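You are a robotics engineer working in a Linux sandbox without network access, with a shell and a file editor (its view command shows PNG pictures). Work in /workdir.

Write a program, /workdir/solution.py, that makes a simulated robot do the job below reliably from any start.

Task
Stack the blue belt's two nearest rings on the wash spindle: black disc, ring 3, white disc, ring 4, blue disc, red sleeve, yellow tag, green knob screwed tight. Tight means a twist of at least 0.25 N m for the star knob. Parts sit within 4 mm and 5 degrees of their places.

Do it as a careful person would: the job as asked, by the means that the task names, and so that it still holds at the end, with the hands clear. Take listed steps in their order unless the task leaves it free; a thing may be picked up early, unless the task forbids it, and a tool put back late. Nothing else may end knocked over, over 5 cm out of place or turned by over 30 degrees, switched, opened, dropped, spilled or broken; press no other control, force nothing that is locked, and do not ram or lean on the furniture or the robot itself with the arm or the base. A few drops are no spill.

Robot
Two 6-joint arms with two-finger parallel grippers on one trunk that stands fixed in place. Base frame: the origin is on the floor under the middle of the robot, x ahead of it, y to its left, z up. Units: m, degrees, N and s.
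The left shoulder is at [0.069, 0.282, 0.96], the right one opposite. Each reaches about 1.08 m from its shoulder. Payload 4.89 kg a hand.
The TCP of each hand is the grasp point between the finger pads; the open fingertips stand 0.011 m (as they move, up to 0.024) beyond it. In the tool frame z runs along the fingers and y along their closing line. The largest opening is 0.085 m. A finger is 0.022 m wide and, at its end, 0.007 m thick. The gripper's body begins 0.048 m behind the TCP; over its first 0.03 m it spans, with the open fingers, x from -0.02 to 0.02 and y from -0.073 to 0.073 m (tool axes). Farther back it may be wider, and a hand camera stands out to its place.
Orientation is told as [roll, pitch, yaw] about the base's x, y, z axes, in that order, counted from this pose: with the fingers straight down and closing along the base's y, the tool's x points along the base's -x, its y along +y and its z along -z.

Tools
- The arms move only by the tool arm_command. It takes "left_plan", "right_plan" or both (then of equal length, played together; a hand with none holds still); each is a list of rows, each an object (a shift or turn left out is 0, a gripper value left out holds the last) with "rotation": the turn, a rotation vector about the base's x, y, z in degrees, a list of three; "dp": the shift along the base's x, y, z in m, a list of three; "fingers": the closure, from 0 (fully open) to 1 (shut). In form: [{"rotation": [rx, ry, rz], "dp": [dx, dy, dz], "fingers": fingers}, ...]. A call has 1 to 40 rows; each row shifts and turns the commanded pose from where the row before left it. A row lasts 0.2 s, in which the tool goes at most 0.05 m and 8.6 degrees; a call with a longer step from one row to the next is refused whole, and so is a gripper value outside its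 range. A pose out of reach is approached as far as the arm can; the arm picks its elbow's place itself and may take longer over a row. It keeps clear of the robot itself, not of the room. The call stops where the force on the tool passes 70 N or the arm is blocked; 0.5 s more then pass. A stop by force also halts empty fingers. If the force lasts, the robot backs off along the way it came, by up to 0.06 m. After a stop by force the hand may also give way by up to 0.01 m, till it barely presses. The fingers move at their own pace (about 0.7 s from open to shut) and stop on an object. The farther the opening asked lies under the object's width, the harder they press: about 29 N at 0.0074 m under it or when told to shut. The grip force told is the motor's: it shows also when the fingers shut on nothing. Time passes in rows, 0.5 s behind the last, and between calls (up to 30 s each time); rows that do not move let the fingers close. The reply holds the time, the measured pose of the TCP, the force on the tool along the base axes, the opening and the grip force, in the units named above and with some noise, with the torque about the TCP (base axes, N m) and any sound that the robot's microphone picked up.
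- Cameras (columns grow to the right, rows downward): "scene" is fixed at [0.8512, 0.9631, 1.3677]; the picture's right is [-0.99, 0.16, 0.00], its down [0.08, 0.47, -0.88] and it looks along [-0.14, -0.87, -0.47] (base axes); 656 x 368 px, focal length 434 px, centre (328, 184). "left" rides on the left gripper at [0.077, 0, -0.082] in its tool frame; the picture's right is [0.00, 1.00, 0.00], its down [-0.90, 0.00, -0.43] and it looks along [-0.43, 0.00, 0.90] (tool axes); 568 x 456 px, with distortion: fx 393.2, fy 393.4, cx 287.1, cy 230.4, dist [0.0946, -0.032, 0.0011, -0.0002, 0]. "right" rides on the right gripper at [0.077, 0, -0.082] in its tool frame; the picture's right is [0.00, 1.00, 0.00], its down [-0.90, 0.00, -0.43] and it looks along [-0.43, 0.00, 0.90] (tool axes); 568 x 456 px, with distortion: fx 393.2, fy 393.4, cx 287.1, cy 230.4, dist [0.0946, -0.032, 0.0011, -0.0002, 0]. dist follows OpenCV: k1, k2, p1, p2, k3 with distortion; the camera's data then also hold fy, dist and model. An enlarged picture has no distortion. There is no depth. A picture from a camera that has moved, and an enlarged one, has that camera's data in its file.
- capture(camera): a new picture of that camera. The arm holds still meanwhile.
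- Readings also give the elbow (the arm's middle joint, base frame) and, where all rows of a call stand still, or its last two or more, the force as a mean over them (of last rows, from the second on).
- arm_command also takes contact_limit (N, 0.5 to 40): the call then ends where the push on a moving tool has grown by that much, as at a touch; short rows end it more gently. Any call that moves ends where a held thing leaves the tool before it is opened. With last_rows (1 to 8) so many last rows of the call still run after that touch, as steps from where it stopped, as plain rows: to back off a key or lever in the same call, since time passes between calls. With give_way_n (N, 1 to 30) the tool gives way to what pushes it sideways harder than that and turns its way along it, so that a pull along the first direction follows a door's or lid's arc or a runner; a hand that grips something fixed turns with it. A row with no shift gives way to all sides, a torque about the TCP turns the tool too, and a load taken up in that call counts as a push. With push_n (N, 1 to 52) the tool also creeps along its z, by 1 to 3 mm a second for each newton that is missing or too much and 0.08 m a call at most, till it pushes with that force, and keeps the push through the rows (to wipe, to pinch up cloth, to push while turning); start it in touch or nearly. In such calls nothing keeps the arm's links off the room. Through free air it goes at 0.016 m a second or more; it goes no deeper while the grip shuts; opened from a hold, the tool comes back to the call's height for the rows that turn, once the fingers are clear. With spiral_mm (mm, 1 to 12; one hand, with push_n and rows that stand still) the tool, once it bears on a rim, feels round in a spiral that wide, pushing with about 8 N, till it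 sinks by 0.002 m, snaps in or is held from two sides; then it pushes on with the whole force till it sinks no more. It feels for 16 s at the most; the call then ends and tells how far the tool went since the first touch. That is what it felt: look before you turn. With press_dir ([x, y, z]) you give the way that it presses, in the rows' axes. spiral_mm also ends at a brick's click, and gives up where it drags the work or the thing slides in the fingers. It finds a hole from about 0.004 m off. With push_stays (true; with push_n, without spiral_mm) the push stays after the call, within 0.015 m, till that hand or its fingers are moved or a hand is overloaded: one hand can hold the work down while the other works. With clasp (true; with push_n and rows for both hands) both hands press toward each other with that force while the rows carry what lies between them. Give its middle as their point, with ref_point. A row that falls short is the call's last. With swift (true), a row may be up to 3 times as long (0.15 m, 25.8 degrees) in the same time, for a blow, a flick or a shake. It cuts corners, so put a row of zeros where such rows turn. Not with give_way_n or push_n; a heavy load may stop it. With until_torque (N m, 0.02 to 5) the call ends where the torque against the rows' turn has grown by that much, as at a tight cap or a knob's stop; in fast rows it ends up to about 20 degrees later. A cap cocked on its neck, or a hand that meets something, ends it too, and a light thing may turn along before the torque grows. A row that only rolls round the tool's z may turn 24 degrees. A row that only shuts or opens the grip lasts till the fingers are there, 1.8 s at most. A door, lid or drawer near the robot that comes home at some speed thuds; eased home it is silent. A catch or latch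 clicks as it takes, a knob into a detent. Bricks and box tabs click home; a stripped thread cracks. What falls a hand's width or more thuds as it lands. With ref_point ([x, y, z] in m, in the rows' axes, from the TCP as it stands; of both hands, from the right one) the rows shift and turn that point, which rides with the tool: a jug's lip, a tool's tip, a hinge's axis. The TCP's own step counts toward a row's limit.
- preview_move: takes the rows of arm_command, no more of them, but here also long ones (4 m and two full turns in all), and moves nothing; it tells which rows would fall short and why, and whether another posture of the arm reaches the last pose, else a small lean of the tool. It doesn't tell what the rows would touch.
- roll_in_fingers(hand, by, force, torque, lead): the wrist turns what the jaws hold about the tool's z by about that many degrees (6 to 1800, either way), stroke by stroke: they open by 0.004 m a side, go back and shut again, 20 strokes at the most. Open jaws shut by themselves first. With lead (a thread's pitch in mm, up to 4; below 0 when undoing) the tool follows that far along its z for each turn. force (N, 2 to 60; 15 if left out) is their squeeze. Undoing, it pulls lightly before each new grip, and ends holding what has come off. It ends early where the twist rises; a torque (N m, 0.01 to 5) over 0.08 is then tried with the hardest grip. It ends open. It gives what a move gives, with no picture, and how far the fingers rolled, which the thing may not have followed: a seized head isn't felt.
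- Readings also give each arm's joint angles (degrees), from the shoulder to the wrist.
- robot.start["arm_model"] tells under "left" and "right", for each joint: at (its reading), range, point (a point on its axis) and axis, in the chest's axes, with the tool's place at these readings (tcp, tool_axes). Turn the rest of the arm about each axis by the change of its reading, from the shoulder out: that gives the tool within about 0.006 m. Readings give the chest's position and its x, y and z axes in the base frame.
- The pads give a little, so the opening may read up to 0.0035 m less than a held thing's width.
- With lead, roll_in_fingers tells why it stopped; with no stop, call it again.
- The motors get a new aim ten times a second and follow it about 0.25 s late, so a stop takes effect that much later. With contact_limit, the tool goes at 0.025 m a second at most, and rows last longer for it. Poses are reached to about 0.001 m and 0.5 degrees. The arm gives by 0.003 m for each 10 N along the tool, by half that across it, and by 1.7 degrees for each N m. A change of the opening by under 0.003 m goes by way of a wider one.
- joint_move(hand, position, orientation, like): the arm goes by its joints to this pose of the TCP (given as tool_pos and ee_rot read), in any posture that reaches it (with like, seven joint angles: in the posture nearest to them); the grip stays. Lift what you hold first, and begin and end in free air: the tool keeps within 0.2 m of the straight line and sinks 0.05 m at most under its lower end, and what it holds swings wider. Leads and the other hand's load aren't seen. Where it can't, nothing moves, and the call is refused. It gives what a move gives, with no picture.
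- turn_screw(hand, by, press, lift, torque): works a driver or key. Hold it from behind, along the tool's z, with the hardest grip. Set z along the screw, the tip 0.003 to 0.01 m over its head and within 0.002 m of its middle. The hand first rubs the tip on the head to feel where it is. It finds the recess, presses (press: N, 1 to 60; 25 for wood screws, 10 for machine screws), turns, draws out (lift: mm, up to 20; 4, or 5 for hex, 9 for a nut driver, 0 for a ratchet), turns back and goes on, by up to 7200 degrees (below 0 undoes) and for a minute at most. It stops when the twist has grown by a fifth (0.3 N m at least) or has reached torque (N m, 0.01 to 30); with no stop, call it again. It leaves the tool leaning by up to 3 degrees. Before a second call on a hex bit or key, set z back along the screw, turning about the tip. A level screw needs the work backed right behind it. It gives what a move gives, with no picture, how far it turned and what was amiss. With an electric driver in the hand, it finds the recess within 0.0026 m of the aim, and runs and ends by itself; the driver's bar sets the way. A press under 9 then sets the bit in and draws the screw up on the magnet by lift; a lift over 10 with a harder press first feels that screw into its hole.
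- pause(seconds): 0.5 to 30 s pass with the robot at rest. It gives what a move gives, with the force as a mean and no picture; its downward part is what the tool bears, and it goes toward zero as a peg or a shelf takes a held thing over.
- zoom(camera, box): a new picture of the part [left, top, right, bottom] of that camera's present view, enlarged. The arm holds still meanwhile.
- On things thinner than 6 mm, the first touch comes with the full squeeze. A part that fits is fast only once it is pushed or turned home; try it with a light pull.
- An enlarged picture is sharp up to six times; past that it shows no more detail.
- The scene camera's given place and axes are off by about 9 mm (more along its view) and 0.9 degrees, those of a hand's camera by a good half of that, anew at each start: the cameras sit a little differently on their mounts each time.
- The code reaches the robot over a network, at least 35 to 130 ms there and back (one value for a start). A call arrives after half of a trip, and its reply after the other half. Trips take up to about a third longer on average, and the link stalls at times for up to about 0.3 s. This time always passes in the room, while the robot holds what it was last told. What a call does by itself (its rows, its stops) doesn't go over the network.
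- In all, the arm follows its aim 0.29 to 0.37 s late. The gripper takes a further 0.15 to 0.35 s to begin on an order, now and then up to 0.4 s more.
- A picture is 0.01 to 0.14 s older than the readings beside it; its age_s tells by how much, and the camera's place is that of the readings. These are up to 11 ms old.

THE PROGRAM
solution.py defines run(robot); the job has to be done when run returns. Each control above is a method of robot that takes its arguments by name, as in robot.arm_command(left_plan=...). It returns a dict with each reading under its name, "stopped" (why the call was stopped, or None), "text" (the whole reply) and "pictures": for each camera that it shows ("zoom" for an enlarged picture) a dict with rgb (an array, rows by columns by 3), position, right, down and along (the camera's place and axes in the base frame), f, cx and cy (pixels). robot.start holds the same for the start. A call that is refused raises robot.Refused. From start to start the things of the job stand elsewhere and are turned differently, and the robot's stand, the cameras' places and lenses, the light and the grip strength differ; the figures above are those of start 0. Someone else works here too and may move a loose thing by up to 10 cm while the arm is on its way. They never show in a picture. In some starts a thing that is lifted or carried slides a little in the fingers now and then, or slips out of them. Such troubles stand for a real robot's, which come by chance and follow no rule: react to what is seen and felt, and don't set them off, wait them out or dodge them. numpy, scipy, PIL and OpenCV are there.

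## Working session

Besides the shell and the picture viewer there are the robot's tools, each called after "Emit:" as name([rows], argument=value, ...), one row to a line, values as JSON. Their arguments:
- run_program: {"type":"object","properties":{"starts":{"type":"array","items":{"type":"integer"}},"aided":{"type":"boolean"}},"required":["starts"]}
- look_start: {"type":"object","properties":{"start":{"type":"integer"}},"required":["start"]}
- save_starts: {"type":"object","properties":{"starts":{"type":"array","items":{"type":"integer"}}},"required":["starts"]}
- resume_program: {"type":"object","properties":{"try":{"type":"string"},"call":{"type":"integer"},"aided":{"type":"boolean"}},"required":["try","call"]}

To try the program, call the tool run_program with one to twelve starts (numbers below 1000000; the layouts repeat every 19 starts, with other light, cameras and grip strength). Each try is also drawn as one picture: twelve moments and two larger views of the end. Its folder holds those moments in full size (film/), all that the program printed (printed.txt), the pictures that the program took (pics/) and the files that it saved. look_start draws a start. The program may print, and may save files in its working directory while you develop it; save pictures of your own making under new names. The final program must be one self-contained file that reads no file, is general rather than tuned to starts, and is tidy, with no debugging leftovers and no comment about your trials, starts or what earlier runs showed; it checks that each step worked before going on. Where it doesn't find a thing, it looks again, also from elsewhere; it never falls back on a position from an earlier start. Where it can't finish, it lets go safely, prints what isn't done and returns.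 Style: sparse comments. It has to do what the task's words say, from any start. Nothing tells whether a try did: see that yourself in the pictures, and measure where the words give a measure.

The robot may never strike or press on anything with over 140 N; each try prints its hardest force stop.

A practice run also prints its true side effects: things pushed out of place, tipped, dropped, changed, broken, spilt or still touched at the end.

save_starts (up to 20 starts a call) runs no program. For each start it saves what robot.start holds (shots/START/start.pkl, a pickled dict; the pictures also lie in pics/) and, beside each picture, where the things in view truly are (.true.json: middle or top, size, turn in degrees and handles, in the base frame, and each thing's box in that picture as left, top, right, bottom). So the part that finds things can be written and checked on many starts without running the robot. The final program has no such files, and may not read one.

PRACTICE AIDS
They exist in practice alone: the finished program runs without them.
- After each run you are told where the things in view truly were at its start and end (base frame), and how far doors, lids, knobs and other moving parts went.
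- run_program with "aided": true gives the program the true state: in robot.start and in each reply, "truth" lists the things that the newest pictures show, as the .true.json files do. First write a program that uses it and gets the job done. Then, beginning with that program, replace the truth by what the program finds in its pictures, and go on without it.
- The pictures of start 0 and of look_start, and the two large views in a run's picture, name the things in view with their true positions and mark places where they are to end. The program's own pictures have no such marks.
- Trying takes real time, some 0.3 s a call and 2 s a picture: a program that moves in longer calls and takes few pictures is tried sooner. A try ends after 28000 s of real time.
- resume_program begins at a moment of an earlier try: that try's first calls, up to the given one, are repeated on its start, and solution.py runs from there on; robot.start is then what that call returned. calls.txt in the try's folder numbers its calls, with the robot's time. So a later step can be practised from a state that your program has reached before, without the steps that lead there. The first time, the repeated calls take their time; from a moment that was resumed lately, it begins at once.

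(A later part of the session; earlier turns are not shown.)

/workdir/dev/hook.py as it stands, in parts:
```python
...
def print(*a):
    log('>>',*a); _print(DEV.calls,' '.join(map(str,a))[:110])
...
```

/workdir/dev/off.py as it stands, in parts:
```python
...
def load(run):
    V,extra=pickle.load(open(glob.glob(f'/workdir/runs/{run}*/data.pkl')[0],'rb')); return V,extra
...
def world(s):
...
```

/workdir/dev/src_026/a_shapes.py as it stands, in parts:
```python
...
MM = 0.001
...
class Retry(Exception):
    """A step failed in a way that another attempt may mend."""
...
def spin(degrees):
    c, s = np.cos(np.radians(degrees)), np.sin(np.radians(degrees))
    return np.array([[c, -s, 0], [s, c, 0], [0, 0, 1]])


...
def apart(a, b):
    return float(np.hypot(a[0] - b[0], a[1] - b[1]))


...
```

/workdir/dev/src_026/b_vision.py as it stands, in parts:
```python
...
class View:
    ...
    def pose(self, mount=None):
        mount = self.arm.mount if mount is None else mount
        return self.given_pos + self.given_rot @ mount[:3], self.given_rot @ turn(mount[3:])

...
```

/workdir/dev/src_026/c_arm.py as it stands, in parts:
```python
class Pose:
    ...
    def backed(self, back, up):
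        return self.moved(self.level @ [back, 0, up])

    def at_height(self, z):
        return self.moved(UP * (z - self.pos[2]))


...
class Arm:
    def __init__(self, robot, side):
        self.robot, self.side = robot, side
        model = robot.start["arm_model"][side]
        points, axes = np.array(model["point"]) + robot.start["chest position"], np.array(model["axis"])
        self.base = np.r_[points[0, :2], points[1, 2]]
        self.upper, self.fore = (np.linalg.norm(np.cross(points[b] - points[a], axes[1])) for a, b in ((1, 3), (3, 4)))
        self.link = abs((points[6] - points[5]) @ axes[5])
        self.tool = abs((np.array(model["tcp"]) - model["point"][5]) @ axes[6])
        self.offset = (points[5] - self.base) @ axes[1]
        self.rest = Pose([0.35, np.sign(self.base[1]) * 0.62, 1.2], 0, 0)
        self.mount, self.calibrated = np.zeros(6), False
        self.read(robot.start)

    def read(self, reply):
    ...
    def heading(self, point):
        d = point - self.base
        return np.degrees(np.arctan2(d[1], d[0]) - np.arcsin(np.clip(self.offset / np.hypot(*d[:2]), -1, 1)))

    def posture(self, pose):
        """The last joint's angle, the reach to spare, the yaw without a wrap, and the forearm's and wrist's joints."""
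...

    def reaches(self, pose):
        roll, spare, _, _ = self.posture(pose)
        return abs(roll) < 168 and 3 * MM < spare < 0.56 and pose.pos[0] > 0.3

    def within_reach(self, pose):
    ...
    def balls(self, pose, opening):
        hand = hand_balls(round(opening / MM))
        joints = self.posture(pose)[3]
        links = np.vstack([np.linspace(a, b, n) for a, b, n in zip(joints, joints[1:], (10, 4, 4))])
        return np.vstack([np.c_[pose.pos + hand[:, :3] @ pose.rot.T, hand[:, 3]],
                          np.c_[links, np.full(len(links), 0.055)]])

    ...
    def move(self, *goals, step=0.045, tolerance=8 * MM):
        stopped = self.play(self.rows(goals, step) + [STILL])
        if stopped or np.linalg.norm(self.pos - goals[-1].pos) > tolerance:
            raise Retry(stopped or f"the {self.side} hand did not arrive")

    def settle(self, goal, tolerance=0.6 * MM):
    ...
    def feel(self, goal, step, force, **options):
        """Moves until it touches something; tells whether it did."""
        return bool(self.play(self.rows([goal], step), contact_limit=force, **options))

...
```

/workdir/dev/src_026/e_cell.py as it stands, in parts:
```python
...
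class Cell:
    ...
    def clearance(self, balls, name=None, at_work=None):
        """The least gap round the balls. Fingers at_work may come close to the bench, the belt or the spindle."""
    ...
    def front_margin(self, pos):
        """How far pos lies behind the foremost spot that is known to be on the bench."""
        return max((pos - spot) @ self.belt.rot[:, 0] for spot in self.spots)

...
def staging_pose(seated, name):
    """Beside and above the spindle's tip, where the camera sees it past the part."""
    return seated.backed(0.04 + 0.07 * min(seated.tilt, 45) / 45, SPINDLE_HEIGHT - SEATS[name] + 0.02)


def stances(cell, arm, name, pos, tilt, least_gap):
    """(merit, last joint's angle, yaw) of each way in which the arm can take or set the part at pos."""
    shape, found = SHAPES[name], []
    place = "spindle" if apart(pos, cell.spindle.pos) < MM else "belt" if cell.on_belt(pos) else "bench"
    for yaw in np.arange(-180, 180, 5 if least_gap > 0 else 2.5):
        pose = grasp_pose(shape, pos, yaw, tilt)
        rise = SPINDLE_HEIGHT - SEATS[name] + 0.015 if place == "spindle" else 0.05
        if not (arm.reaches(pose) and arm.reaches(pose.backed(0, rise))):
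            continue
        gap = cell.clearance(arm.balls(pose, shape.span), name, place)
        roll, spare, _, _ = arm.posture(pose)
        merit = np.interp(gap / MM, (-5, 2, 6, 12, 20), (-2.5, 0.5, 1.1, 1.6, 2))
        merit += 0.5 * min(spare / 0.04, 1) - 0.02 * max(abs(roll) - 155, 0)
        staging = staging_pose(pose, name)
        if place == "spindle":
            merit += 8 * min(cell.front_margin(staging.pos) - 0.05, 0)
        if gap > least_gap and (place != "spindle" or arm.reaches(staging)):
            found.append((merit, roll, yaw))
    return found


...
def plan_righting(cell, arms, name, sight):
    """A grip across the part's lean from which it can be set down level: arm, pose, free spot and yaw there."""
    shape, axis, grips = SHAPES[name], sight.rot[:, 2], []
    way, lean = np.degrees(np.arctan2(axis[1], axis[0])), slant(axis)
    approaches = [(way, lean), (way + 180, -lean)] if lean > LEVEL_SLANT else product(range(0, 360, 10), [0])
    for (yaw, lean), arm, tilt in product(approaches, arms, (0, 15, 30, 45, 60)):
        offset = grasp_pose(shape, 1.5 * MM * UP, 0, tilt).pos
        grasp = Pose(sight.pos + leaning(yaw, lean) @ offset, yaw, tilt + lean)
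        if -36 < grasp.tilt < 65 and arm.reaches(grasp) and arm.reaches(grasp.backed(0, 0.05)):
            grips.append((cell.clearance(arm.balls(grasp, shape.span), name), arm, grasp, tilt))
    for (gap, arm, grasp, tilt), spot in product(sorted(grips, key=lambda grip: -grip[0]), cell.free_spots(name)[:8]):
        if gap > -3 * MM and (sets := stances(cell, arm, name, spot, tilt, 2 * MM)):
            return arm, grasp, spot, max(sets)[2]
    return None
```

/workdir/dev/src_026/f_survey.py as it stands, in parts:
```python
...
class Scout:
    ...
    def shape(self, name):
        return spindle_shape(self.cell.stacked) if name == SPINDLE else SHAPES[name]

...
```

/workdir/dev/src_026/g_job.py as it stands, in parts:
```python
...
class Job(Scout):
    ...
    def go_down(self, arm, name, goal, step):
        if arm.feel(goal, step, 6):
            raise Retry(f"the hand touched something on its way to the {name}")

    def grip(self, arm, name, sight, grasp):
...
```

```bash
cd /workdir; python3 - <<'P'
def sub(f,a,b):
    s=open(f).read(); assert s.count(a)==1,(f,a,s.count(a)); open(f,'w').write(s.replace(a,b))
sub('src/c_arm.py','''        self.mount, self.calibrated = np.zeros(6), False
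''','''        self.neighbour = self.upper_arm(self.rest) * [1, -1, 1]
        self.mount, self.calibrated, self.blocked = np.zeros(6), False, []
''')
sub('src/c_arm.py','''    def reaches(self, pose):
        roll, spare, _, _ = self.posture(pose)
        return abs(roll) < 168 and 3 * MM < spare < 0.56 and pose.pos[0] > 0.3
''','''    def upper_arm(self, pose):
        elbow, _, _, wrist = self.posture(pose)[3]
        return np.linspace(self.base, elbow, 12) + self.offset * spin(self.heading(wrist))[:, 1]

    def reaches(self, pose):
        """Whether the arm can take this pose while the other one rests."""
        roll, spare, _, joints = self.posture(pose)
        room = np.linalg.norm(np.array(joints)[:, None] - self.neighbour, axis=2).min()
        return abs(roll) < 168 and 3 * MM < spare < 0.56 and pose.pos[0] > 0.3 and room > 0.16

    def setbacks(self, pose):
        """How often the hand has been stopped on its way to much the same pose."""
        return sum(apart(pose.pos, goal.pos) < 0.05 and abs((pose.yaw - goal.yaw + 180) % 360 - 180) < 30
                   for goal in self.blocked)
''')
sub('src/c_arm.py','''            raise Retry(stopped or f"the {self.side} hand did not arrive")
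''','''            if "left the tool" in (stopped or ""):
                raise Retry(f"the part slipped out of the {self.side} hand")
            self.blocked.append(goals[-1])
            raise Retry(stopped or f"the {self.side} hand did not arrive")
''')
sub('src/g_job.py','''        if arm.feel(goal, step, 6):
''','''        if arm.feel(goal, step, 6):
            arm.blocked.append(goal)
''')
sub('src/e_cell.py','''        staging = staging_pose(pose, name)
        if place == "spindle":
            merit += 8 * min(cell.front_margin(staging.pos) - 0.05, 0)
        if gap > least_gap and (place != "spindle" or arm.reaches(staging)):
            found.append((merit, roll, yaw))
''','''        staging, setbacks = staging_pose(pose, name), arm.setbacks(pose)
        if place == "spindle":
            merit += 8 * min(cell.front_margin(staging.pos) - 0.05, 0)
            setbacks += arm.setbacks(staging)
        if gap > least_gap and setbacks < 3 and (place != "spindle" or arm.reaches(staging)):
            found.append((merit - 3 * setbacks, roll, yaw))
''')
sub('src/e_cell.py','''            grips.append((cell.clearance(arm.balls(grasp, shape.span), name), arm, grasp, tilt))
''','''            gap = cell.clearance(arm.balls(grasp, shape.span), name) - 0.01 * arm.setbacks(grasp)
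            grips.append((gap, arm, grasp, tilt))
''')
P
cat > dev/t43.py <<'P'
exec(open('dev/off.py').read())
arms,c=world(11); A={a.side:a for a in arms}; R=[]
for side,pos,yaw,tilt,n,t in pickle.load(open('runs/027_start11/prev.pkl','rb')):
    a=A[side]; p=Pose(pos,yaw,tilt)
    d=[np.linalg.norm(np.array(a.posture(q)[3])[:,None]-a.neighbour,axis=2).min() for q in (p,p.backed(0,.05),p.at_height(1.004))]
    R.append((round(min(d[:2]),3),round(d[2],3),'short' in t))
print([(float(a),float(b),c) for a,b,c in sorted(R)[:26]])
P
python3 dev/t43.py; cat dev/t31.py
```

```text
[(0.045, 0.091, True), (0.046, 0.044, True), (0.048, 0.038, True), (0.051, 0.067, True), (0.056, 0.071, True), (0.07, 0.083, True), (0.074, 0.104, True), (0.076, 0.059, True), (0.098, 0.125, True), (0.099, 0.13, True), (0.102, 0.11, True), (0.104, 0.122, True), (0.111, 0.095, True), (0.111, 0.114, True), (0.124, 0.117, False), (0.136, 0.116, False), (0.141, 0.141, False), (0.154, 0.163, False), (0.156, 0.188, False), (0.157, 0.171, False), (0.174, 0.172, False), (0.176, 0.179, False), (0.182, 0.184, False), (0.186, 0.198, False), (0.187, 0.191, False), (0.188, 0.19, False)]
import os,sys
os.environ['OMP_NUM_THREADS']='1'; os.environ['OPENBLAS_NUM_THREADS']='1'
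exec(open('/workdir/dev/off.py').read())
def one(job):
    s,seed=job; rng=np.random.default_rng(seed); arms,c=world(s)
    name=rng.choice(['spindle','spindle','spindle',*BENCH_PARTS]); o=c.spindle if name=='spindle' else c.parts[name]
    for _ in range(200):
        a=rng.uniform(0,7); p=o.pos+rng.uniform(.05,.1)*np.array([np.cos(a),np.sin(a),0])
        P=np.vstack([p+plate_outline(9)[0]@o.rot.T if name=='spindle' else p+SHAPES[name].hull()]); P[:,2]=.805
        g=min(c.machinery_gap(P).min(),c.parts_gap(P,name).min(),1 if name=='spindle' else c.spindle_gap(P).min())
        if g>.015 and c.front_margin(p)>-.04: break
    else: return None
    o.pos=p; worst=1
    if seed%2: c.spots=[c.parts[n].pos for n in BENCH_PARTS]+[c.spindle.pos]
    for n in SHAPES:
      for k in range(4):
        try: pl=plan_transfer(c,arms,n)
        except GiveUp: return s,seed,str(name),p[:2].round(3).tolist(),round(g*1e3),'NONE '+n
        A=grasp_pose(SHAPES[n],c.parts[n].pos,pl.take_yaw,pl.tilt); B=grasp_pose(SHAPES[n],c.seat(n) if pl.relay is None else pl.relay,pl.set_yaw,pl.tilt)
        worst=min(worst,c.clearance(pl.arm.balls(A,SHAPES[n].span),n,'belt' if c.on_belt(c.parts[n].pos) else 'bench'),c.clearance(pl.arm.balls(B,SHAPES[n].span),n,'spindle' if pl.relay is None else 'bench'))
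        if pl.relay is None: break
        c.parts[n].pos=pl.relay
      del c.parts[n]; c.stacked+=(n,)
    return s,seed,str(name),p[:2].round(3).tolist(),round(g*1e3),'ok' if worst>.002 else 'tight %.1f'%(worst*1e3)
if __name__=='__main__':
    import multiprocessing as mp
    R=[r for r in mp.Pool(2).map(one,[(s,s*100+k) for s in range(19) for k in range(int(sys.argv[1]))]) if r]
    print(len(R),sum(r[5]=='ok' for r in R))
    for r in R:
        if r[5]!='ok': print(r)
```

```bash
cd /workdir; ls; ls dev | head -100; wc -l src/*.py; cat dev/build.sh
```

```text
dev
layouts.txt
pics
runs
shots
solution.py
src
start0
base.py
build.sh
collect.py
gripview.py
hook.py
kin.py
m1.py
m2.py
m3.py
m4.py
m5.py
mont.py
off.py
rims.py
solution_019.py
solution_026.py
src_016
src_017
src_021
src_023
src_025
src_026
sum.sh
t1.py
t10.py
t11.py
t12.py
t13.py
t14.py
t2.py
t20.py
t21.py
t22.py
t23.py
t24.py
t25.py
t26.py
t27.py
t28.py
t29.py
t3.py
t30.py
t31.py
t32.py
t33.py
t34.py
t35.py
t36.py
t37.py
t38.py
t39.py
t40.py
t41.py
t42.py
t43.py
t5.py
t6.py
t7.py
t8.py
t9.py
vis0.py
x1.py
x2.py
x3.py
x4.py
x5.py
x6.py
  188 src/a_shapes.py
  264 src/b_vision.py
  172 src/c_arm.py
   71 src/d_reading.py
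  160 src/e_cell.py
  214 src/f_survey.py
  364 src/g_job.py
 1433 total
#!/bin/bash
# build.sh [extra dev files...]
cd /workdir; python3 - "$@" <<'P'
import glob,sys
s='\n\n'.join(open(f).read() for f in sorted(glob.glob('src/[a-y]_*.py')))
for f in sys.argv[1:]: s+=open(f).read()
compile(s,'solution.py','exec'); open('solution.py','w').write(s)
P
```

```bash
cd /workdir; cat dev/t31.py; echo ------; cat dev/t41.py; echo ------; cat dev/x6.py; echo -----; cat dev/off.py; echo ----; cat dev/sum.sh
```

```text
import os,sys
os.environ['OMP_NUM_THREADS']='1'; os.environ['OPENBLAS_NUM_THREADS']='1'
exec(open('/workdir/dev/off.py').read())
def one(job):
    s,seed=job; rng=np.random.default_rng(seed); arms,c=world(s)
    name=rng.choice(['spindle','spindle','spindle',*BENCH_PARTS]); o=c.spindle if name=='spindle' else c.parts[name]
    for _ in range(200):
        a=rng.uniform(0,7); p=o.pos+rng.uniform(.05,.1)*np.array([np.cos(a),np.sin(a),0])
        P=np.vstack([p+plate_outline(9)[0]@o.rot.T if name=='spindle' else p+SHAPES[name].hull()]); P[:,2]=.805
        g=min(c.machinery_gap(P).min(),c.parts_gap(P,name).min(),1 if name=='spindle' else c.spindle_gap(P).min())
        if g>.015 and c.front_margin(p)>-.04: break
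    else: return None
    o.pos=p; worst=1
    if seed%2: c.spots=[c.parts[n].pos for n in BENCH_PARTS]+[c.spindle.pos]
    for n in SHAPES:
      for k in range(4):
        try: pl=plan_transfer(c,arms,n)
        except GiveUp: return s,seed,str(name),p[:2].round(3).tolist(),round(g*1e3),'NONE '+n
        A=grasp_pose(SHAPES[n],c.parts[n].pos,pl.take_yaw,pl.tilt); B=grasp_pose(SHAPES[n],c.seat(n) if pl.relay is None else pl.relay,pl.set_yaw,pl.tilt)
        worst=min(worst,c.clearance(pl.arm.balls(A,SHAPES[n].span),n,'belt' if c.on_belt(c.parts[n].pos) else 'bench'),c.clearance(pl.arm.balls(B,SHAPES[n].span),n,'spindle' if pl.relay is None else 'bench'))
        if pl.relay is None: break
        c.parts[n].pos=pl.relay
      del c.parts[n]; c.stacked+=(n,)
    return s,seed,str(name),p[:2].round(3).tolist(),round(g*1e3),'ok' if worst>.002 else 'tight %.1f'%(worst*1e3)
if __name__=='__main__':
    import multiprocessing as mp
    R=[r for r in mp.Pool(2).map(one,[(s,s*100+k) for s in range(19) for k in range(int(sys.argv[1]))]) if r]
    print(len(R),sum(r[5]=='ok' for r in R))
    for r in R:
        if r[5]!='ok': print(r)
------
exec(open('dev/off.py').read())
arms,c=world(11)
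c.spindle=Sight(np.array([.634,-.077,.8]),spin(-89)); c.stacked=tuple(list(SHAPES)[:4])
for n in c.stacked: del c.parts[n]
p=plan_transfer(c,arms,'blue disc'); print(p.arm.side,p.tilt,p.take_yaw,p.set_yaw,p.merit)
g=grasp_pose(SHAPES['blue disc'],c.parts['blue disc'].pos,p.take_yaw,p.tilt)
for z in (g.pos[2],1.004):
    r=p.arm.posture(g.at_height(z)); print(g.pos.round(3),r[:3],np.round(r[3],3).tolist())
print([a.base for a in arms])
------

import pickle
def run(robot):
    job=Scout(robot); L,R=job.arms; rng=np.random.default_rng(1); out=[]
    for a in job.arms: job.fly(a,a.rest)
    def ask(arm,pose):
        rows,pos,rot=[],arm.pos,arm.rot
        over=pose.at_height(max(1.004,pose.pos[2]))
        P=arm.path(arm.pose,over); P=P[::-1][::max(1,len(P)//12)][::-1]+[pose]
        for p in P:
            rows.append({'dp':(p.pos-pos).tolist(),'rotation':np.degrees(rotvec(p.rot@rot.T)).tolist()}); pos,rot=p.pos,p.rot
        r=robot.preview_move(**{arm.side+'_plan':rows}); return len(rows),r['text']
    for arm in job.arms:
        other=R if arm is L else L
        job.fly(arm,Pose([.55,np.sign(arm.base[1])*.15,1.1],0,0))
        if arm is R: print(ask(R,Pose([.473,.363,.844],170,45)))
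        n=0
        while n<130:
            pose=Pose([rng.uniform(.32,.62),-np.sign(arm.base[1])*rng.uniform(-.5,.55),rng.uniform(.82,1.0)],rng.uniform(-180,180) if n%3==0 else rng.uniform(100,260),rng.choice([45,45,55,0]))
            if not(arm.reaches(pose) and arm.reaches(pose.at_height(1.004))): continue
            n+=1; out.append((arm.side,pose.pos,pose.yaw,pose.tilt,*ask(arm,pose)))
        job.fly(arm,arm.rest)
    pickle.dump(out,open('prev.pkl','wb'))
-----
import sys,glob,pickle,json,time
for f in sorted(glob.glob('/workdir/src/[a-y]_*.py')): exec(compile(open(f).read(),f,'exec'))
class FakeArm:
    def __init__(s,pos,rot,opening=.085,mount=None,side=''): s.pos,s.rot,s.opening=pos,rot,opening; s.mount=np.zeros(6) if mount is None else mount; s.calibrated=mount is not None; s.side=side
def rmat(rpy): return Rotation.from_euler('xyz',rpy,degrees=True).as_matrix()@FINGERS_DOWN
TN={'black disc':'black disc','white disc':'white disc','blue disc':'blue disc','red sleeve':'red sleeve','yellow tag':'yellow lot tag','green knob':'star knob','spindle':'wash spindle'}
def draw(view,shape,s,im=None,sc=2):
    if im is None: im=cv2.resize(view.rgb,None,fx=sc,fy=sc,interpolation=cv2.INTER_CUBIC)
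    P,T=shape.edges((view.pose()[0]-s.pos)@s.rot); P=s.pos+P@s.rot.T
    for (u,v),ok in zip(view.project(P),view.sees(P)): cv2.circle(im,(int((u+.5)*sc),int((v+.5)*sc)),1,(255,0,255) if ok else (0,160,255),-1)
    return im
def load(run):
    V,extra=pickle.load(open(glob.glob(f'/workdir/runs/{run}*/data.pkl')[0],'rb')); return V,extra
def mkview(d,mount=None):
    pic=dict(d['pic']); pic['rgb']=cv2.imdecode(d['jpg'],1)
    a=FakeArm(d['pos'],d['rot'],d['opening'],d['mount'] if mount is None else mount,d['side']); a.calibrated=d['cal'] or mount is not None
    return View(pic,a)
def tpos(d,name):
    x=[x for x in d['truth'] if x['name']==TN.get(name,name)]
    return (np.array(x[0]['centre']),x[0]['yaw']) if x else None
def montage(ims,cols,fn,size=(426,342)):
    ims=[cv2.resize(i,size,interpolation=cv2.INTER_AREA) for i in ims]
    while len(ims)%cols: ims.append(ims[0]*0)
    cv2.imwrite(fn,np.vstack([np.hstack(ims[i:i+cols]) for i in range(0,len(ims),cols)])[...,::-1])
class FR:
    def __init__(s,d): s.start=d
def world(s):
    d=pickle.load(open(f'shots/{s}/start.pkl','rb')); th=json.load(open(f'shots/{s}/pics/000_scene.true.json'))['things']
    arms=[Arm(FR(d),h) for h in('left','right')]; c=Cell()
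    g=lambda n:[x for x in th if x['name']==n]
    for n in BENCH_PARTS: c.parts[n]=Sight(np.r_[g(TN[n])[0]['centre'][:2],.8],np.eye(3))
    sp=g('wash spindle')[0]; c.spindle=Sight(np.r_[sp['centre'][:2],.8],spin(sp['yaw']))
    rs=sorted([x['centre'] for x in g('steel ring') if x['centre'][2]>.85]); tr=sorted([x['centre'] for x in g('steel ring') if x['centre'][2]<.85])[0]
    for n,r in zip(RINGS,rs): c.parts[n]=Sight(np.r_[r[:2],.88],np.eye(3))
    c.belt=Sight(np.array([tr[0]-.043,tr[1]-.553,.88]),np.eye(3))
    c.spots=[c.parts[n].pos for n in BENCH_PARTS]+[c.spindle.pos]
    return arms,c
def boxes(view,c,im,sc):
    for x0,x1,y0,y1,top in MACHINERY:
        x1=min(x1,.3); y1=min(y1,.6)
        P=np.vstack([np.linspace(a,b,60) for a,b in zip([(x0,y0,0),(x1,y0,0),(x1,y1,0),(x0,y1,0)],[(x1,y0,0),(x1,y1,0),(x0,y1,0),(x0,y0,0)])])
        P=c.belt.pos+P@c.belt.rot.T; P[:,2]=c.bench+top
        for u,v in view.project(P): cv2.circle(im,(int((u+.5)*sc),int((v+.5)*sc)),1,(255,0,255),-1)
def mm(v): return (np.array(v)*1e3).round(1).tolist()
def draw2(view,shape,s,im=None,sc=2):
    if im is None: im=cv2.resize(view.rgb,None,fx=sc,fy=sc,interpolation=cv2.INTER_CUBIC)
    P,T=shape.edges((view.pose()[0]-s.pos)@s.rot); P=s.pos+P@s.rot.T; T=T@s.rot.T; ok=view.sees(P); P,T=P[ok],T[ok]
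    if not len(P): return im
    px,n,o,st=trace(view,P,T,1.5); tol=max(.7,.35*MM/view.pixel_size(s.pos))
    for (u,v),a,b in zip(px,o,st): cv2.circle(im,(int((u+.5)*sc),int((v+.5)*sc)),1,(255,0,0) if b<=.012 else (0,255,0) if abs(a)<tol else (255,0,255),-1)
    return im
def bycall(V,c): return [d for d in V if d['call']==c][0]
def truepos(d,n,near=None):
    xs=[np.array(x['centre']) for x in d['truth'] if x['name']==TN.get(n,'steel ring')]
    c=min(xs,key=lambda c:np.linalg.norm(c-(d['pos'] if near is None else near))); return c-UP*(.074 if n=='spindle' else SHAPES[n].height/2)
----
#!/bin/bash
cd /workdir
grep -H "MOVED\|Trying\|Stopped\|could not\|SET DOWN" runs/$1*/log.txt | sed 's#runs/[0-9]*_start##; s#/log.txt##; s/; the commanded.*//' | cut -c1-150
for d in runs/$1*; do f=$d/log.txt; echo ${d#*start} "bench" $(grep -m1 "bench {" $f | grep -o "0\.[0-9]*\|1\.0" | sort | head -1) "seat" $(grep "on spindle" $f | sed 's/.*sup \([0-9.]*\).*/\1/' | sort | head -2) "sp" $(grep "  spindle" $f | awk '{print $4}' | sort | head -2) "load" $(grep "load sup" $f | awk '{print $5}' | sort | head -2) "spirals" $(grep -c spiral $f) "nudge" $(grep "lim 3" $f | sed 's/.*off //') "cal" $(grep " cal " $f | awk '{print $5"/"$7}' | sed -n '4p;8p;12p') "rolls" $(grep -c "  roll" $f); done
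```

```bash
cd /workdir; cat src/a_shapes.py src/b_vision.py
```

```text
"""Stacks discs, rings, sleeve and tag on the wash spindle and screws the star knob tight."""
from contextlib import suppress
from functools import lru_cache
from itertools import combinations, product

import cv2
import numpy as np
from scipy.optimize import least_squares
from scipy.spatial.transform import Rotation

MM = 0.001
UP = np.array([0.0, 0.0, 1.0])
FINGERS_DOWN = np.diag([-1.0, 1.0, -1.0])
STILL = {"dp": [0, 0, 0]}
FULL_OPENING = 0.085
CAMERA_PLACE = np.array([0.077, 0.0, -0.082])
CAMERA_AXIS = np.array([-0.43, 0.0, 0.903])
USUAL_BENCH_HEIGHT = 0.8
BELT_HEIGHT = 80 * MM
SPINDLE_HEIGHT = 149 * MM
SHOULDER_HEIGHT = 128 * MM
PLATE = np.array([59.7, 44.7, 19.3]) * MM


class Retry(Exception):
    """A step failed in a way that another attempt may mend."""


class GiveUp(Exception):
    """The job cannot be finished."""


def unit(v):
    return v / np.linalg.norm(v, axis=-1, keepdims=True)


def turn(rotvec):
    return Rotation.from_rotvec(rotvec).as_matrix()


def rotvec(matrix):
    return Rotation.from_matrix(matrix).as_rotvec()


def spin(degrees):
    c, s = np.cos(np.radians(degrees)), np.sin(np.radians(degrees))
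    return np.array([[c, -s, 0], [s, c, 0], [0, 0, 1]])


def attitude(yaw, tilt):
    """Tool axes. A positive tilt raises the camera's side; the fingers then point to yaw + 180."""
    return spin(yaw) @ turn([0, np.radians(tilt), 0]) @ FINGERS_DOWN


def apart(a, b):
    return float(np.hypot(a[0] - b[0], a[1] - b[1]))


def slant(axis):
    return float(np.degrees(np.arccos(np.clip(axis[2], -1, 1))))


def leaning(way, degrees):
    return spin(way) @ turn([0, np.radians(degrees), 0])


def circle(radius, z, count):
    a = np.linspace(0, 2 * np.pi, count, endpoint=False)
    return (np.c_[radius * np.cos(a), radius * np.sin(a), np.full(count, z)],
            np.c_[-np.sin(a), np.cos(a), np.zeros(count)])


def plate_outline(count):
    along = np.linspace(-0.95, 0.95, count)
    points, tangents = [], []
    for axis, side in product((0, 1), (-1, 1)):
        edge = np.tile([side, side, 1.0], (count, 1))
        edge[:, axis] = along
        points.append(edge * PLATE)
        tangents.append(np.tile(np.eye(3)[axis], (count, 1)))
    return np.vstack(points), np.vstack(tangents)


class Shape:
    """A turned part in mm: visible rims (r, z) and solid walls (r, z0, z1, bore)."""

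    def __init__(self, rims, walls, colour=None, width=0, finger_height=0, tilts=None, plate=False):
        self.rims, self.walls = np.array(rims) * MM, np.array(walls) * MM
        self.colour, self.tilts, self.plate = colour, tilts, plate
        self.width, self.finger_height = width * MM, finger_height * MM
        self.span = min(self.width + 16 * MM, FULL_OPENING)
        self.radius, self.height = self.walls[:, 0].max(), self.walls[:, 2].max()

    def hides(self, points, eye):
        ray = eye - points
        rise = np.where(abs(ray[:, 2]) < 1e-6, 1e-6, ray[:, 2])
        nearest = -(points * ray)[:, :2].sum(1) / ((ray[:, :2] ** 2).sum(1) + 1e-12)
        hidden = np.zeros(len(points), bool)
        for radius, low, high, bore in self.walls:
            ends = (np.array([[low + 0.4 * MM], [high - 0.4 * MM]]) - points[:, 2]) / rise
            t0, t1 = np.maximum(ends.min(0), 0), ends.max(0)
            r0, r1, least = (np.linalg.norm((points + ray * t[:, None])[:, :2], axis=1)
                             for t in (t0, t1, np.clip(nearest, t0, np.maximum(t0, t1))))
            hidden |= (t1 > t0) & (least < radius - 0.5 * MM) & (np.maximum(r0, r1) > bore + 0.5 * MM)
        return hidden

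    def edges(self, eye):
        """Points and tangents of the edges seen from eye, in the part's own axes."""
        curves = [circle(r, z, int(24 + r * 1400)) for r, z in self.rims]
        for radius, low, high, _ in self.walls:
            if high - low > 15 * MM and np.hypot(*eye[:2]) > 1.5 * radius:
                z = np.arange(low + 2 * MM, high - MM, 3 * MM)
                for side in (-1, 1):
                    a = np.arctan2(eye[1], eye[0]) + side * np.arccos(radius / np.hypot(*eye[:2]))
                    curves.append((np.outer(z, UP) + [radius * np.cos(a), radius * np.sin(a), 0],
                                   np.tile(UP, (len(z), 1))))
        if self.plate:
            curves.append(plate_outline(30))
        points, tangents = map(np.vstack, zip(*curves))
        seen = ~self.hides(points, eye)
        return points[seen], tangents[seen]

    def hull(self):
        return np.vstack([circle(r, z, 20)[0] for r, low, high, _ in self.walls for z in (low, high)])


# The hand's possible tilts and their merits. Low on the spindle only a tilted hand clears the shaft.
TILTED = {45: 0, 40: -0.3, 50: -0.3, 55: -0.6, 35: -0.7}
ANY_TILT = {45: 0, 0: -0.5}
RING = Shape([(40, 25.7), (38, 26), (40, 0.3)], [(40, 0, 26, 29)], "steel", 80, 7, TILTED)
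SHAPES = {
    "black disc": Shape([(8.5, 18), (25.2, 18), (28, 15.2), (35, 6), (35, 0), (8.4, 0)],
                        [(35, 0, 6, 8.4), (28, 6, 15, 8.4), (25, 15, 18, 8.4)], "black", 56, 7.3, TILTED),
    "ring 3": RING,
    "white disc": Shape([(10.5, 30), (8.4, 28), (25.2, 30), (28, 27.2), (35, 18), (35, 12), (8.4, 2)],
                        [(28, 0, 12, 8.4), (35, 12, 18, 8.4), (28, 18, 27, 8.4), (25, 27, 30, 10.5)],
                        "white", 56, 19.3, TILTED),
    "ring 4": RING,
    "blue disc": Shape([(8.5, 32), (19.3, 32), (35, 18), (35, 12), (8.5, 2)],
                       [(28, 0, 12, 8.4), (35, 12, 18, 8.4), (20, 18, 31.5, 8.4)], "blue", 40, 20, ANY_TILT),
    "red sleeve": Shape([(10, 20), (8.4, 18.5), (13.9, 20), (13.9, 0), (8.4, 1.5)],
                        [(14, 0, 20, 8.4)], "red", 28, 4, ANY_TILT),
    "yellow tag": Shape([(8.4, 10), (23.9, 10), (23.9, 0), (8.4, 0)], [(24, 0, 10, 8.4)], "yellow", 48, 1.8, ANY_TILT),
    "green knob": Shape([(5.3, 22), (17.4, 22), (19.8, 10)], [(20, 0, 10, 5), (17.4, 10, 22, 5)],
                        "green", 39.5, 5, {0: 0}),
}
SEATS = dict(zip(SHAPES, np.array([20, 26, 40, 58, 72, 104, 124, 134]) * MM))
RINGS = ("ring 3", "ring 4")
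KNOB = "green knob"
BENCH_PARTS = [name for name in SHAPES if name not in RINGS]


@lru_cache(None)
def spindle_shape(stacked=()):
    rims = [(4, 149), (5, 147.6), (7.9, 127.5), (8, 20)]
    walls = [(7.9, 20, 127.5, 0), (4.9, 127.5, 148, 0)]
    for name in stacked:
        seat = SEATS[name] / MM
        rims += [(r, z + seat) for r, z in SHAPES[name].rims / MM if r > 12]
        walls += [(r, low + seat, high + seat, bore) for r, low, high, bore in SHAPES[name].walls / MM]
    return Shape(rims, walls, plate=True)


def fingertip(opening):
    """How far the fingertips stand beyond the TCP; the linkage carries them forward as they shut."""
    return 0.011 + 0.93 * (np.sqrt(0.057 ** 2 - (opening / 2 - 0.0047) ** 2) - 0.0427)


def finger_boxes(opening):
    y, z = opening / 2, fingertip(opening)
    boxes = [((-0.011, y, z - 0.038), (0.011, y + 0.0075, z)),
             ((-0.011, y + 0.007, z - 0.04), (0.011, y + 0.015, z - 0.007)),
             ((-0.016, y + 0.001, z - 0.058), (0.016, y + 0.031, z - 0.038))]
    return [np.array(box) * [1, side, 1] for box in boxes for side in (-1, 1)]


@lru_cache(None)
def hand_balls(opening_mm):
    """The hand as balls (x, y, z, radius) in tool axes; the fingers' have no radius."""
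    balls = []
    for low, high in finger_boxes(opening_mm * MM):
        grid = [np.linspace(a, b, int(abs(b - a) / 0.011) + 2) for a, b in zip(low, high)]
        balls += [(*point, 0) for point in product(*grid)]
    balls += [(0, y, z, 0.018) for y in np.linspace(-0.056, 0.056, 9) for z in (-0.064, -0.085)]
    balls += [(-0.042, y, z, 0.015) for y in (-0.008, 0.008) for z in (-0.094, -0.112)]
    balls += [(0.082, 0, -0.1, 0.019), (0.055, 0, -0.116, 0.01), (0, 0, -0.125, 0.042), (0, 0, -0.16, 0.042)]
    balls += [(0, 0, z, 0.05) for z in (-0.2, -0.242, -0.27)]
    return np.array(balls)
LEANS = [np.eye(3)] + [leaning(way, lean) for lean in (14, 28, 45, 90)
                       for way in range(0, 360, 30 if lean < 90 else 15)]


class View:
    """A hand camera's picture; its pose follows the arm's present estimate of the camera's mount."""

    def __init__(self, picture, arm):
        self.arm, self.rgb = arm, picture["rgb"]
        self.tool_pos, self.tool_rot, self.opening = arm.pos, arm.rot, arm.opening
        self.given_pos = np.array(picture["position"], float)
        self.given_rot = turn(rotvec(np.column_stack([picture[k] for k in ("right", "down", "along")])))
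        self.focal = np.array([picture["f"], picture.get("fy", picture["f"])])
        self.centre = np.array([picture["cx"], picture["cy"]])
        self.distortion = picture.get("dist", np.zeros(5))
        self.image = cv2.GaussianBlur(np.sqrt(self.rgb.astype(np.float32) / 255 + 0.01), (0, 0), 0.7)
        self.mask_fingers()

    def pose(self, mount=None):
        mount = self.arm.mount if mount is None else mount
        return self.given_pos + self.given_rot @ mount[:3], self.given_rot @ turn(mount[3:])

    def project(self, points, mount=None):
        pos, rot = self.pose(mount)
        q = (points - pos) @ rot
        depth = np.maximum(q[..., 2], 0.005)
        x, y = np.clip(q[..., 0] / depth, -1.3, 1.3), np.clip(q[..., 1] / depth, -1.1, 1.1)
        k1, k2, p1, p2, k3 = self.distortion
        r2 = x * x + y * y
        k = 1 + r2 * (k1 + r2 * (k2 + r2 * k3))
        return np.stack([x * k + 2 * p1 * x * y + p2 * (r2 + 2 * x * x),
                         y * k + p1 * (r2 + 2 * y * y) + 2 * p2 * x * y], -1) * self.focal + self.centre

    def mask_fingers(self):
        self.free = np.zeros(self.rgb.shape[:2], np.uint8)
        self.free[3:-3, 3:-3] = 1
        for low, high in finger_boxes(self.opening):
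            corners = np.array(list(product(*zip(low, high))))
            self.mask(self.tool_pos + corners @ self.tool_rot.T, 3 if self.arm.calibrated else 25)

    def mask(self, points, margin):
        outline = cv2.convexHull(self.project(points).round().astype(np.int32))
        cv2.fillConvexPoly(self.free, outline, 0)
        cv2.polylines(self.free, [outline], True, 0, 2 * margin)

    def sample(self, pixels, image=None):
        grid = pixels.astype(np.float32).reshape(len(pixels), -1, 2)
        values = cv2.remap(self.image if image is None else image, grid, None, cv2.INTER_LINEAR)
        return values.reshape(pixels.shape[:-1] + values.shape[2:])

    def sees(self, points):
        return self.sample(self.project(points), self.free) > 0

    def covers(self, shape, pos):
        return self.sees(pos + shape.hull()).mean()

    def pixel_size(self, point):
        pos, rot = self.pose()
        return max((point - pos) @ rot[:, 2], 0.05) / self.focal[0]

    def colour(self, points):
        points = points[self.sees(points)]
        if len(points) < 6:
            return None
        return np.median(self.sample(self.project(points), self.rgb), axis=0) + 4.0

    def flatten(self, centre, half, step):
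        """The level square round centre as if seen from above: pixels to sample and their x, y."""
        offsets = np.arange(-round(half / step), round(half / step) + 1) * step
        x, y = np.meshgrid(centre[0] + offsets, centre[1] + offsets)
        return self.project(np.dstack([x, y, np.full_like(x, centre[2])])), x, y


def edge_field(view, centre, half, step):
    """Edge strength on a level plane as cosine and sine of twice the edge's direction."""
    pixels, x, y = view.flatten(centre, half, step)
    blur = 0.5 * step / view.pixel_size(centre)
    image = cv2.GaussianBlur(view.image, (0, 0), blur) if blur > 0.7 else view.image
    flat = view.sample(pixels, image)
    gx, gy = cv2.Sobel(flat, -1, 1, 0, scale=0.125), cv2.Sobel(flat, -1, 0, 1, scale=0.125)
    power = (gx * gx + gy * gy).sum(2) + 1e-10
    weight = view.sample(pixels, view.free) / (np.sqrt(power) * (np.sqrt(power) + 0.02))
    return ((gx * gx - gy * gy).sum(2) * weight, (2 * gx * gy).sum(2) * weight), x, y


def correlate(field, points, tangents, step):
    reach = int(abs(points[:, :2]).max() / step) + 3
    cells = (points[:, :2] / step).round().astype(int) + reach
    total = 0
    for part, weight in zip(field, (tangents[:, 1] ** 2 - tangents[:, 0] ** 2, -2 * tangents[:, 0] * tangents[:, 1])):
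        kernel = np.zeros((2 * reach + 1,) * 2, np.float32)
        np.add.at(kernel, (cells[:, 1], cells[:, 0]), weight / len(points))
        total = total + cv2.filter2D(part, -1, kernel, borderType=cv2.BORDER_CONSTANT)
    return total


def scan(view, shape, centre, reach, count=1, yaws=range(0, 180, 4)):
    """The best places (score, position, axes) for an upright shape within reach of centre."""
    step = 1.4 * MM if reach > 0.05 else max(0.6 * MM, view.pixel_size(centre))
    if shape.plate:
        field, x, y = edge_field(view, centre + UP * PLATE[2], reach + 0.08, step)
        points, tangents = plate_outline(100)
        score, yaw = np.full(x.shape, -1.0), np.zeros(x.shape)
        for angle in yaws:
            trial = correlate(field, points @ spin(angle).T, tangents @ spin(angle).T, step)
            yaw[trial > score] = angle
            score = np.maximum(score, trial)
    else:
        rims = [(r, z) for r, z in shape.rims if z > 3 * MM]
        score = 0
        for r, z in rims:
            field, x, y = edge_field(view, centre + UP * z, reach + shape.radius + 3 * MM, step)
            score = score + correlate(field, *circle(r, 0, 240), step) / len(rims)
        yaw = np.zeros(x.shape)
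    score[np.maximum(abs(x - centre[0]), abs(y - centre[1])) > reach] = -1
    found = []
    for _ in range(count):
        best = np.unravel_index(score.argmax(), score.shape)
        found.append((score[best], np.array([x[best], y[best], centre[2]]), spin(yaw[best])))
        score[np.hypot(x - x[best], y - y[best]) < 0.02] = -1
    return found


def trace(view, points, tangents, width):
    """For each model point the nearest strong edge across it: pixel, normal, offset and strength."""
    pixels = view.project(points)
    along = unit(view.project(points + 1e-4 * tangents) - pixels + 1e-9)
    normal = along[:, ::-1] * [1, -1]
    offsets = np.arange(-width - 1, width + 1.01, 0.5)
    line = pixels[:, None] + normal[:, None] * offsets[:, None]
    profile = sum(view.sample(line + along[:, None] * k) for k in (-1, 0, 1)) / 3
    slope = np.linalg.norm(profile[:, 2:] - profile[:, :-2], axis=2)
    before, here, after, offsets = slope[:, :-2], slope[:, 1:-1], slope[:, 2:], offsets[2:-2]
    peaks = here * ((here >= before) & (here >= after))
    i = np.argmax(peaks / (peaks + 0.03) * np.exp(-0.5 * (offsets / width) ** 2), axis=1)
    k = np.arange(len(i))
    bend = np.minimum(before[k, i] - 2 * here[k, i] + after[k, i], -1e-6)
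    offset = offsets[i] + 0.25 * np.clip((before[k, i] - after[k, i]) / bend, -1, 1)
    return pixels, normal, offset, peaks[k, i]


class Sight:
    """A fitted pose; support is the share of the expected edges that the picture bears out."""

    def __init__(self, pos, rot, support=0.0):
        self.pos, self.rot, self.support = pos, rot, support


def ranked(sights):
    return sorted(sights, key=lambda sight: -sight.support)


def fit(view, shape, pos, rot, slack, basis=np.eye(3), widths=(3, 2, 2, 1.5, 1.5)):
    """Fits the shape's edges. slack: how far it may shift (mm) along and turn (degrees) about basis."""
    sigma = np.r_[np.array(slack[:3]) * MM, np.radians(slack[3:])] + 1e-7
    origin = pos + rot[:, 2] * (0 if shape.plate else shape.height / 2)
    delta = np.zeros(6)

    def posed(d):
        twist = turn(basis @ d[3:])
        return origin + basis @ d[:3] + twist @ (pos - origin), twist @ rot

    for width in widths:
        p, r = posed(delta)
        local, tangents = shape.edges((view.pose()[0] - p) @ r)
        seen = view.sees(p + local @ r.T)
        if seen.sum() < 30:
            return Sight(pos, rot)
        local, tangents = local[seen], tangents[seen]
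        pixels, normal, offset, strength = trace(view, p + local @ r.T, tangents @ r.T, width)
        nudged = [view.project(q + local @ s.T) for q, s in (posed(delta + 1e-5 * e) for e in np.eye(6))]
        jacobian = ((np.array(nudged) - pixels) * normal).sum(2).T / 1e-5
        change = np.zeros(6)
        for _ in range(4):
            weight = strength / (strength + 0.02) / (1 + ((offset - jacobian @ change) / (0.3 * width)) ** 2) ** 2
            change = np.linalg.solve(jacobian.T * weight @ jacobian + np.diag(sigma ** -2),
                                     jacobian.T @ (weight * offset) - delta / sigma ** 2)
        delta += change
    tolerance = max(0.7, 0.35 * MM / view.pixel_size(pos))
    borne = (abs(offset - jacobian @ change) < tolerance) & (strength > 0.012)
    overexposed = ~borne & (view.sample(pixels, view.rgb).min(1) > 245)
    return Sight(*posed(delta), borne.sum() / max(len(borne) - overexposed.sum(), 0.5 * len(seen)))


def colour_name(rgb):
    hue, saturation, _ = cv2.cvtColor(np.float32([[rgb / rgb.max()]]), cv2.COLOR_RGB2HSV)[0, 0]
    if saturation < 0.24:
        return "grey"
    return "red" if hue < 25 or hue > 320 else "yellow" if hue < 85 else "green" if hue < 175 else "blue"


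def colour_matches(view, shape, sight):
    radius, _, top, bore = shape.walls[-1]
    face = view.colour(sight.pos + circle((radius + bore) / 2 + MM, top, 40)[0] @ sight.rot.T)
    around = view.colour(np.vstack([sight.pos + circle(shape.radius + d, 0, 40)[0] for d in (0.012, 0.022)]))
    if face is None or around is None:
        return False
    if shape.colour in ("black", "white"):
        return colour_name(face / around) == "grey" and (face.sum() > around.sum()) == (shape.colour == "white")
    if shape.colour == "steel":
        return colour_name(face) in ("grey", "blue", "yellow") and face.min() > 0.55 * face.max()
    return colour_name(face / around if colour_name(around) == "grey" else face) == shape.colour


def find(view, shape, centre, reach, yaws=range(0, 180, 4)):
    """All upright things of this shape within reach of centre, the best first."""
    height, depths = (0.3, [0]) if view.arm.calibrated else (10, [0, -0.009, 0.009, -0.018, 0.018])
    slack = (5, 5, height, 0, 0, 3 if shape.plate else 0)
    sights = []
    for score, pos, rot in scan(view, shape, centre, reach, 5 if reach > 0.05 else 1, yaws):
        if score > 0.1:
            ray = unit(pos - view.pose()[0])
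            sight = ranked(fit(view, shape, pos + depth * ray, rot, slack) for depth in depths)[0]
            if sight.support > 0.45 and (shape.plate or colour_matches(view, shape, sight)):
                sights.append(sight)
    return ranked(sights)


def find_again(view, shape, known):
    """The thing at or close to its known pose, or None."""
    starts = [(known.pos, known.rot), scan(view, shape, known.pos, 0.01, 1, yaws_near(known.rot, 6))[0][1:]]
    slack = (5, 5, 0.3, 0, 0, 3 if shape.plate else 0)
    sight = ranked(fit(view, shape, *start, slack, widths=(5, 3, 2, 2, 1.5, 1.5)) for start in starts)[0]
    sight.pos = np.r_[sight.pos[:2], known.pos[2]]
    return sight if sight.support > 0.34 else None


def yaws_near(rot, spread):
    return np.degrees(np.arctan2(rot[1, 0], rot[0, 0])) + np.arange(-spread, spread + 1, 2)


def leaning_sights(view, shape, centre):
    """The best matches in one view for a shape at any lean near centre; their distance is uncertain."""
    eye, step, guesses = view.pose()[0], 1.4 * MM, []
    field, x, y = edge_field(view, centre, 0.08 + shape.radius, step)
    inside = np.maximum(abs(x - centre[0]), abs(y - centre[1])) < 0.065
    for rot in LEANS:
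        pos = centre - rot[:, 2] * shape.height / 2
        points, tangents = shape.edges((eye - pos) @ rot)
        rays = [pos + p @ rot.T - eye for p in (points, points + 1e-4 * tangents)]
        here, ahead = (eye + ray * (centre[2] - eye[2]) / ray[:, 2:] - centre for ray in rays)
        score = correlate(field, here, unit(ahead - here + 1e-12), step) * inside
        best = np.unravel_index(score.argmax(), score.shape)
        guesses.append(Sight(pos + [x[best], y[best], centre[2]] - centre, rot, score[best]))
    guesses = [guess for guess in ranked(guesses)[:30] if colour_matches(view, shape, guess)][:5]
    return ranked(fit(view, shape, guess.pos + depth * unit(guess.pos - eye), guess.rot, (20, 20, 20, 8, 8, 8),
                      widths=(4, 3, 3, 2, 2, 1.5, 1.5)) for guess in guesses for depth in (0, -0.015, 0.015))[:4]


def find_in_space(views, shape, centre):
    """Poses of a shape at any lean and height near centre on which the views agree."""
    matches = [(view.pose()[0], sight) for view in views for sight in leaning_sights(view, shape, centre)
               if sight.support > 0.45]
    half, sights = np.array([0, 0, shape.height / 2]), []
    for pair in combinations(matches, 2):
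        (eye, first), (other_eye, second) = pair
        if apart(eye, other_eye) < 0.05 or abs(first.rot[:, 2] @ second.rot[:, 2]) < 0.95:
            continue
        across = [np.eye(3) - np.outer(ray, ray) for ray in (unit(s.pos + s.rot @ half - e) for e, s in pair)]
        middle = np.linalg.solve(sum(across), across[0] @ eye + across[1] @ other_eye)
        rot = ranked([first, second])[0].rot
        fits = [fit(view, shape, middle - rot @ half, rot, (0.1, 0.1, 0.1, 1, 1, 1), widths=(2, 1.5)) for view in views]
        sights.append(Sight(middle - rot @ half, rot, np.mean([sight.support for sight in fits])))
    return sights
```

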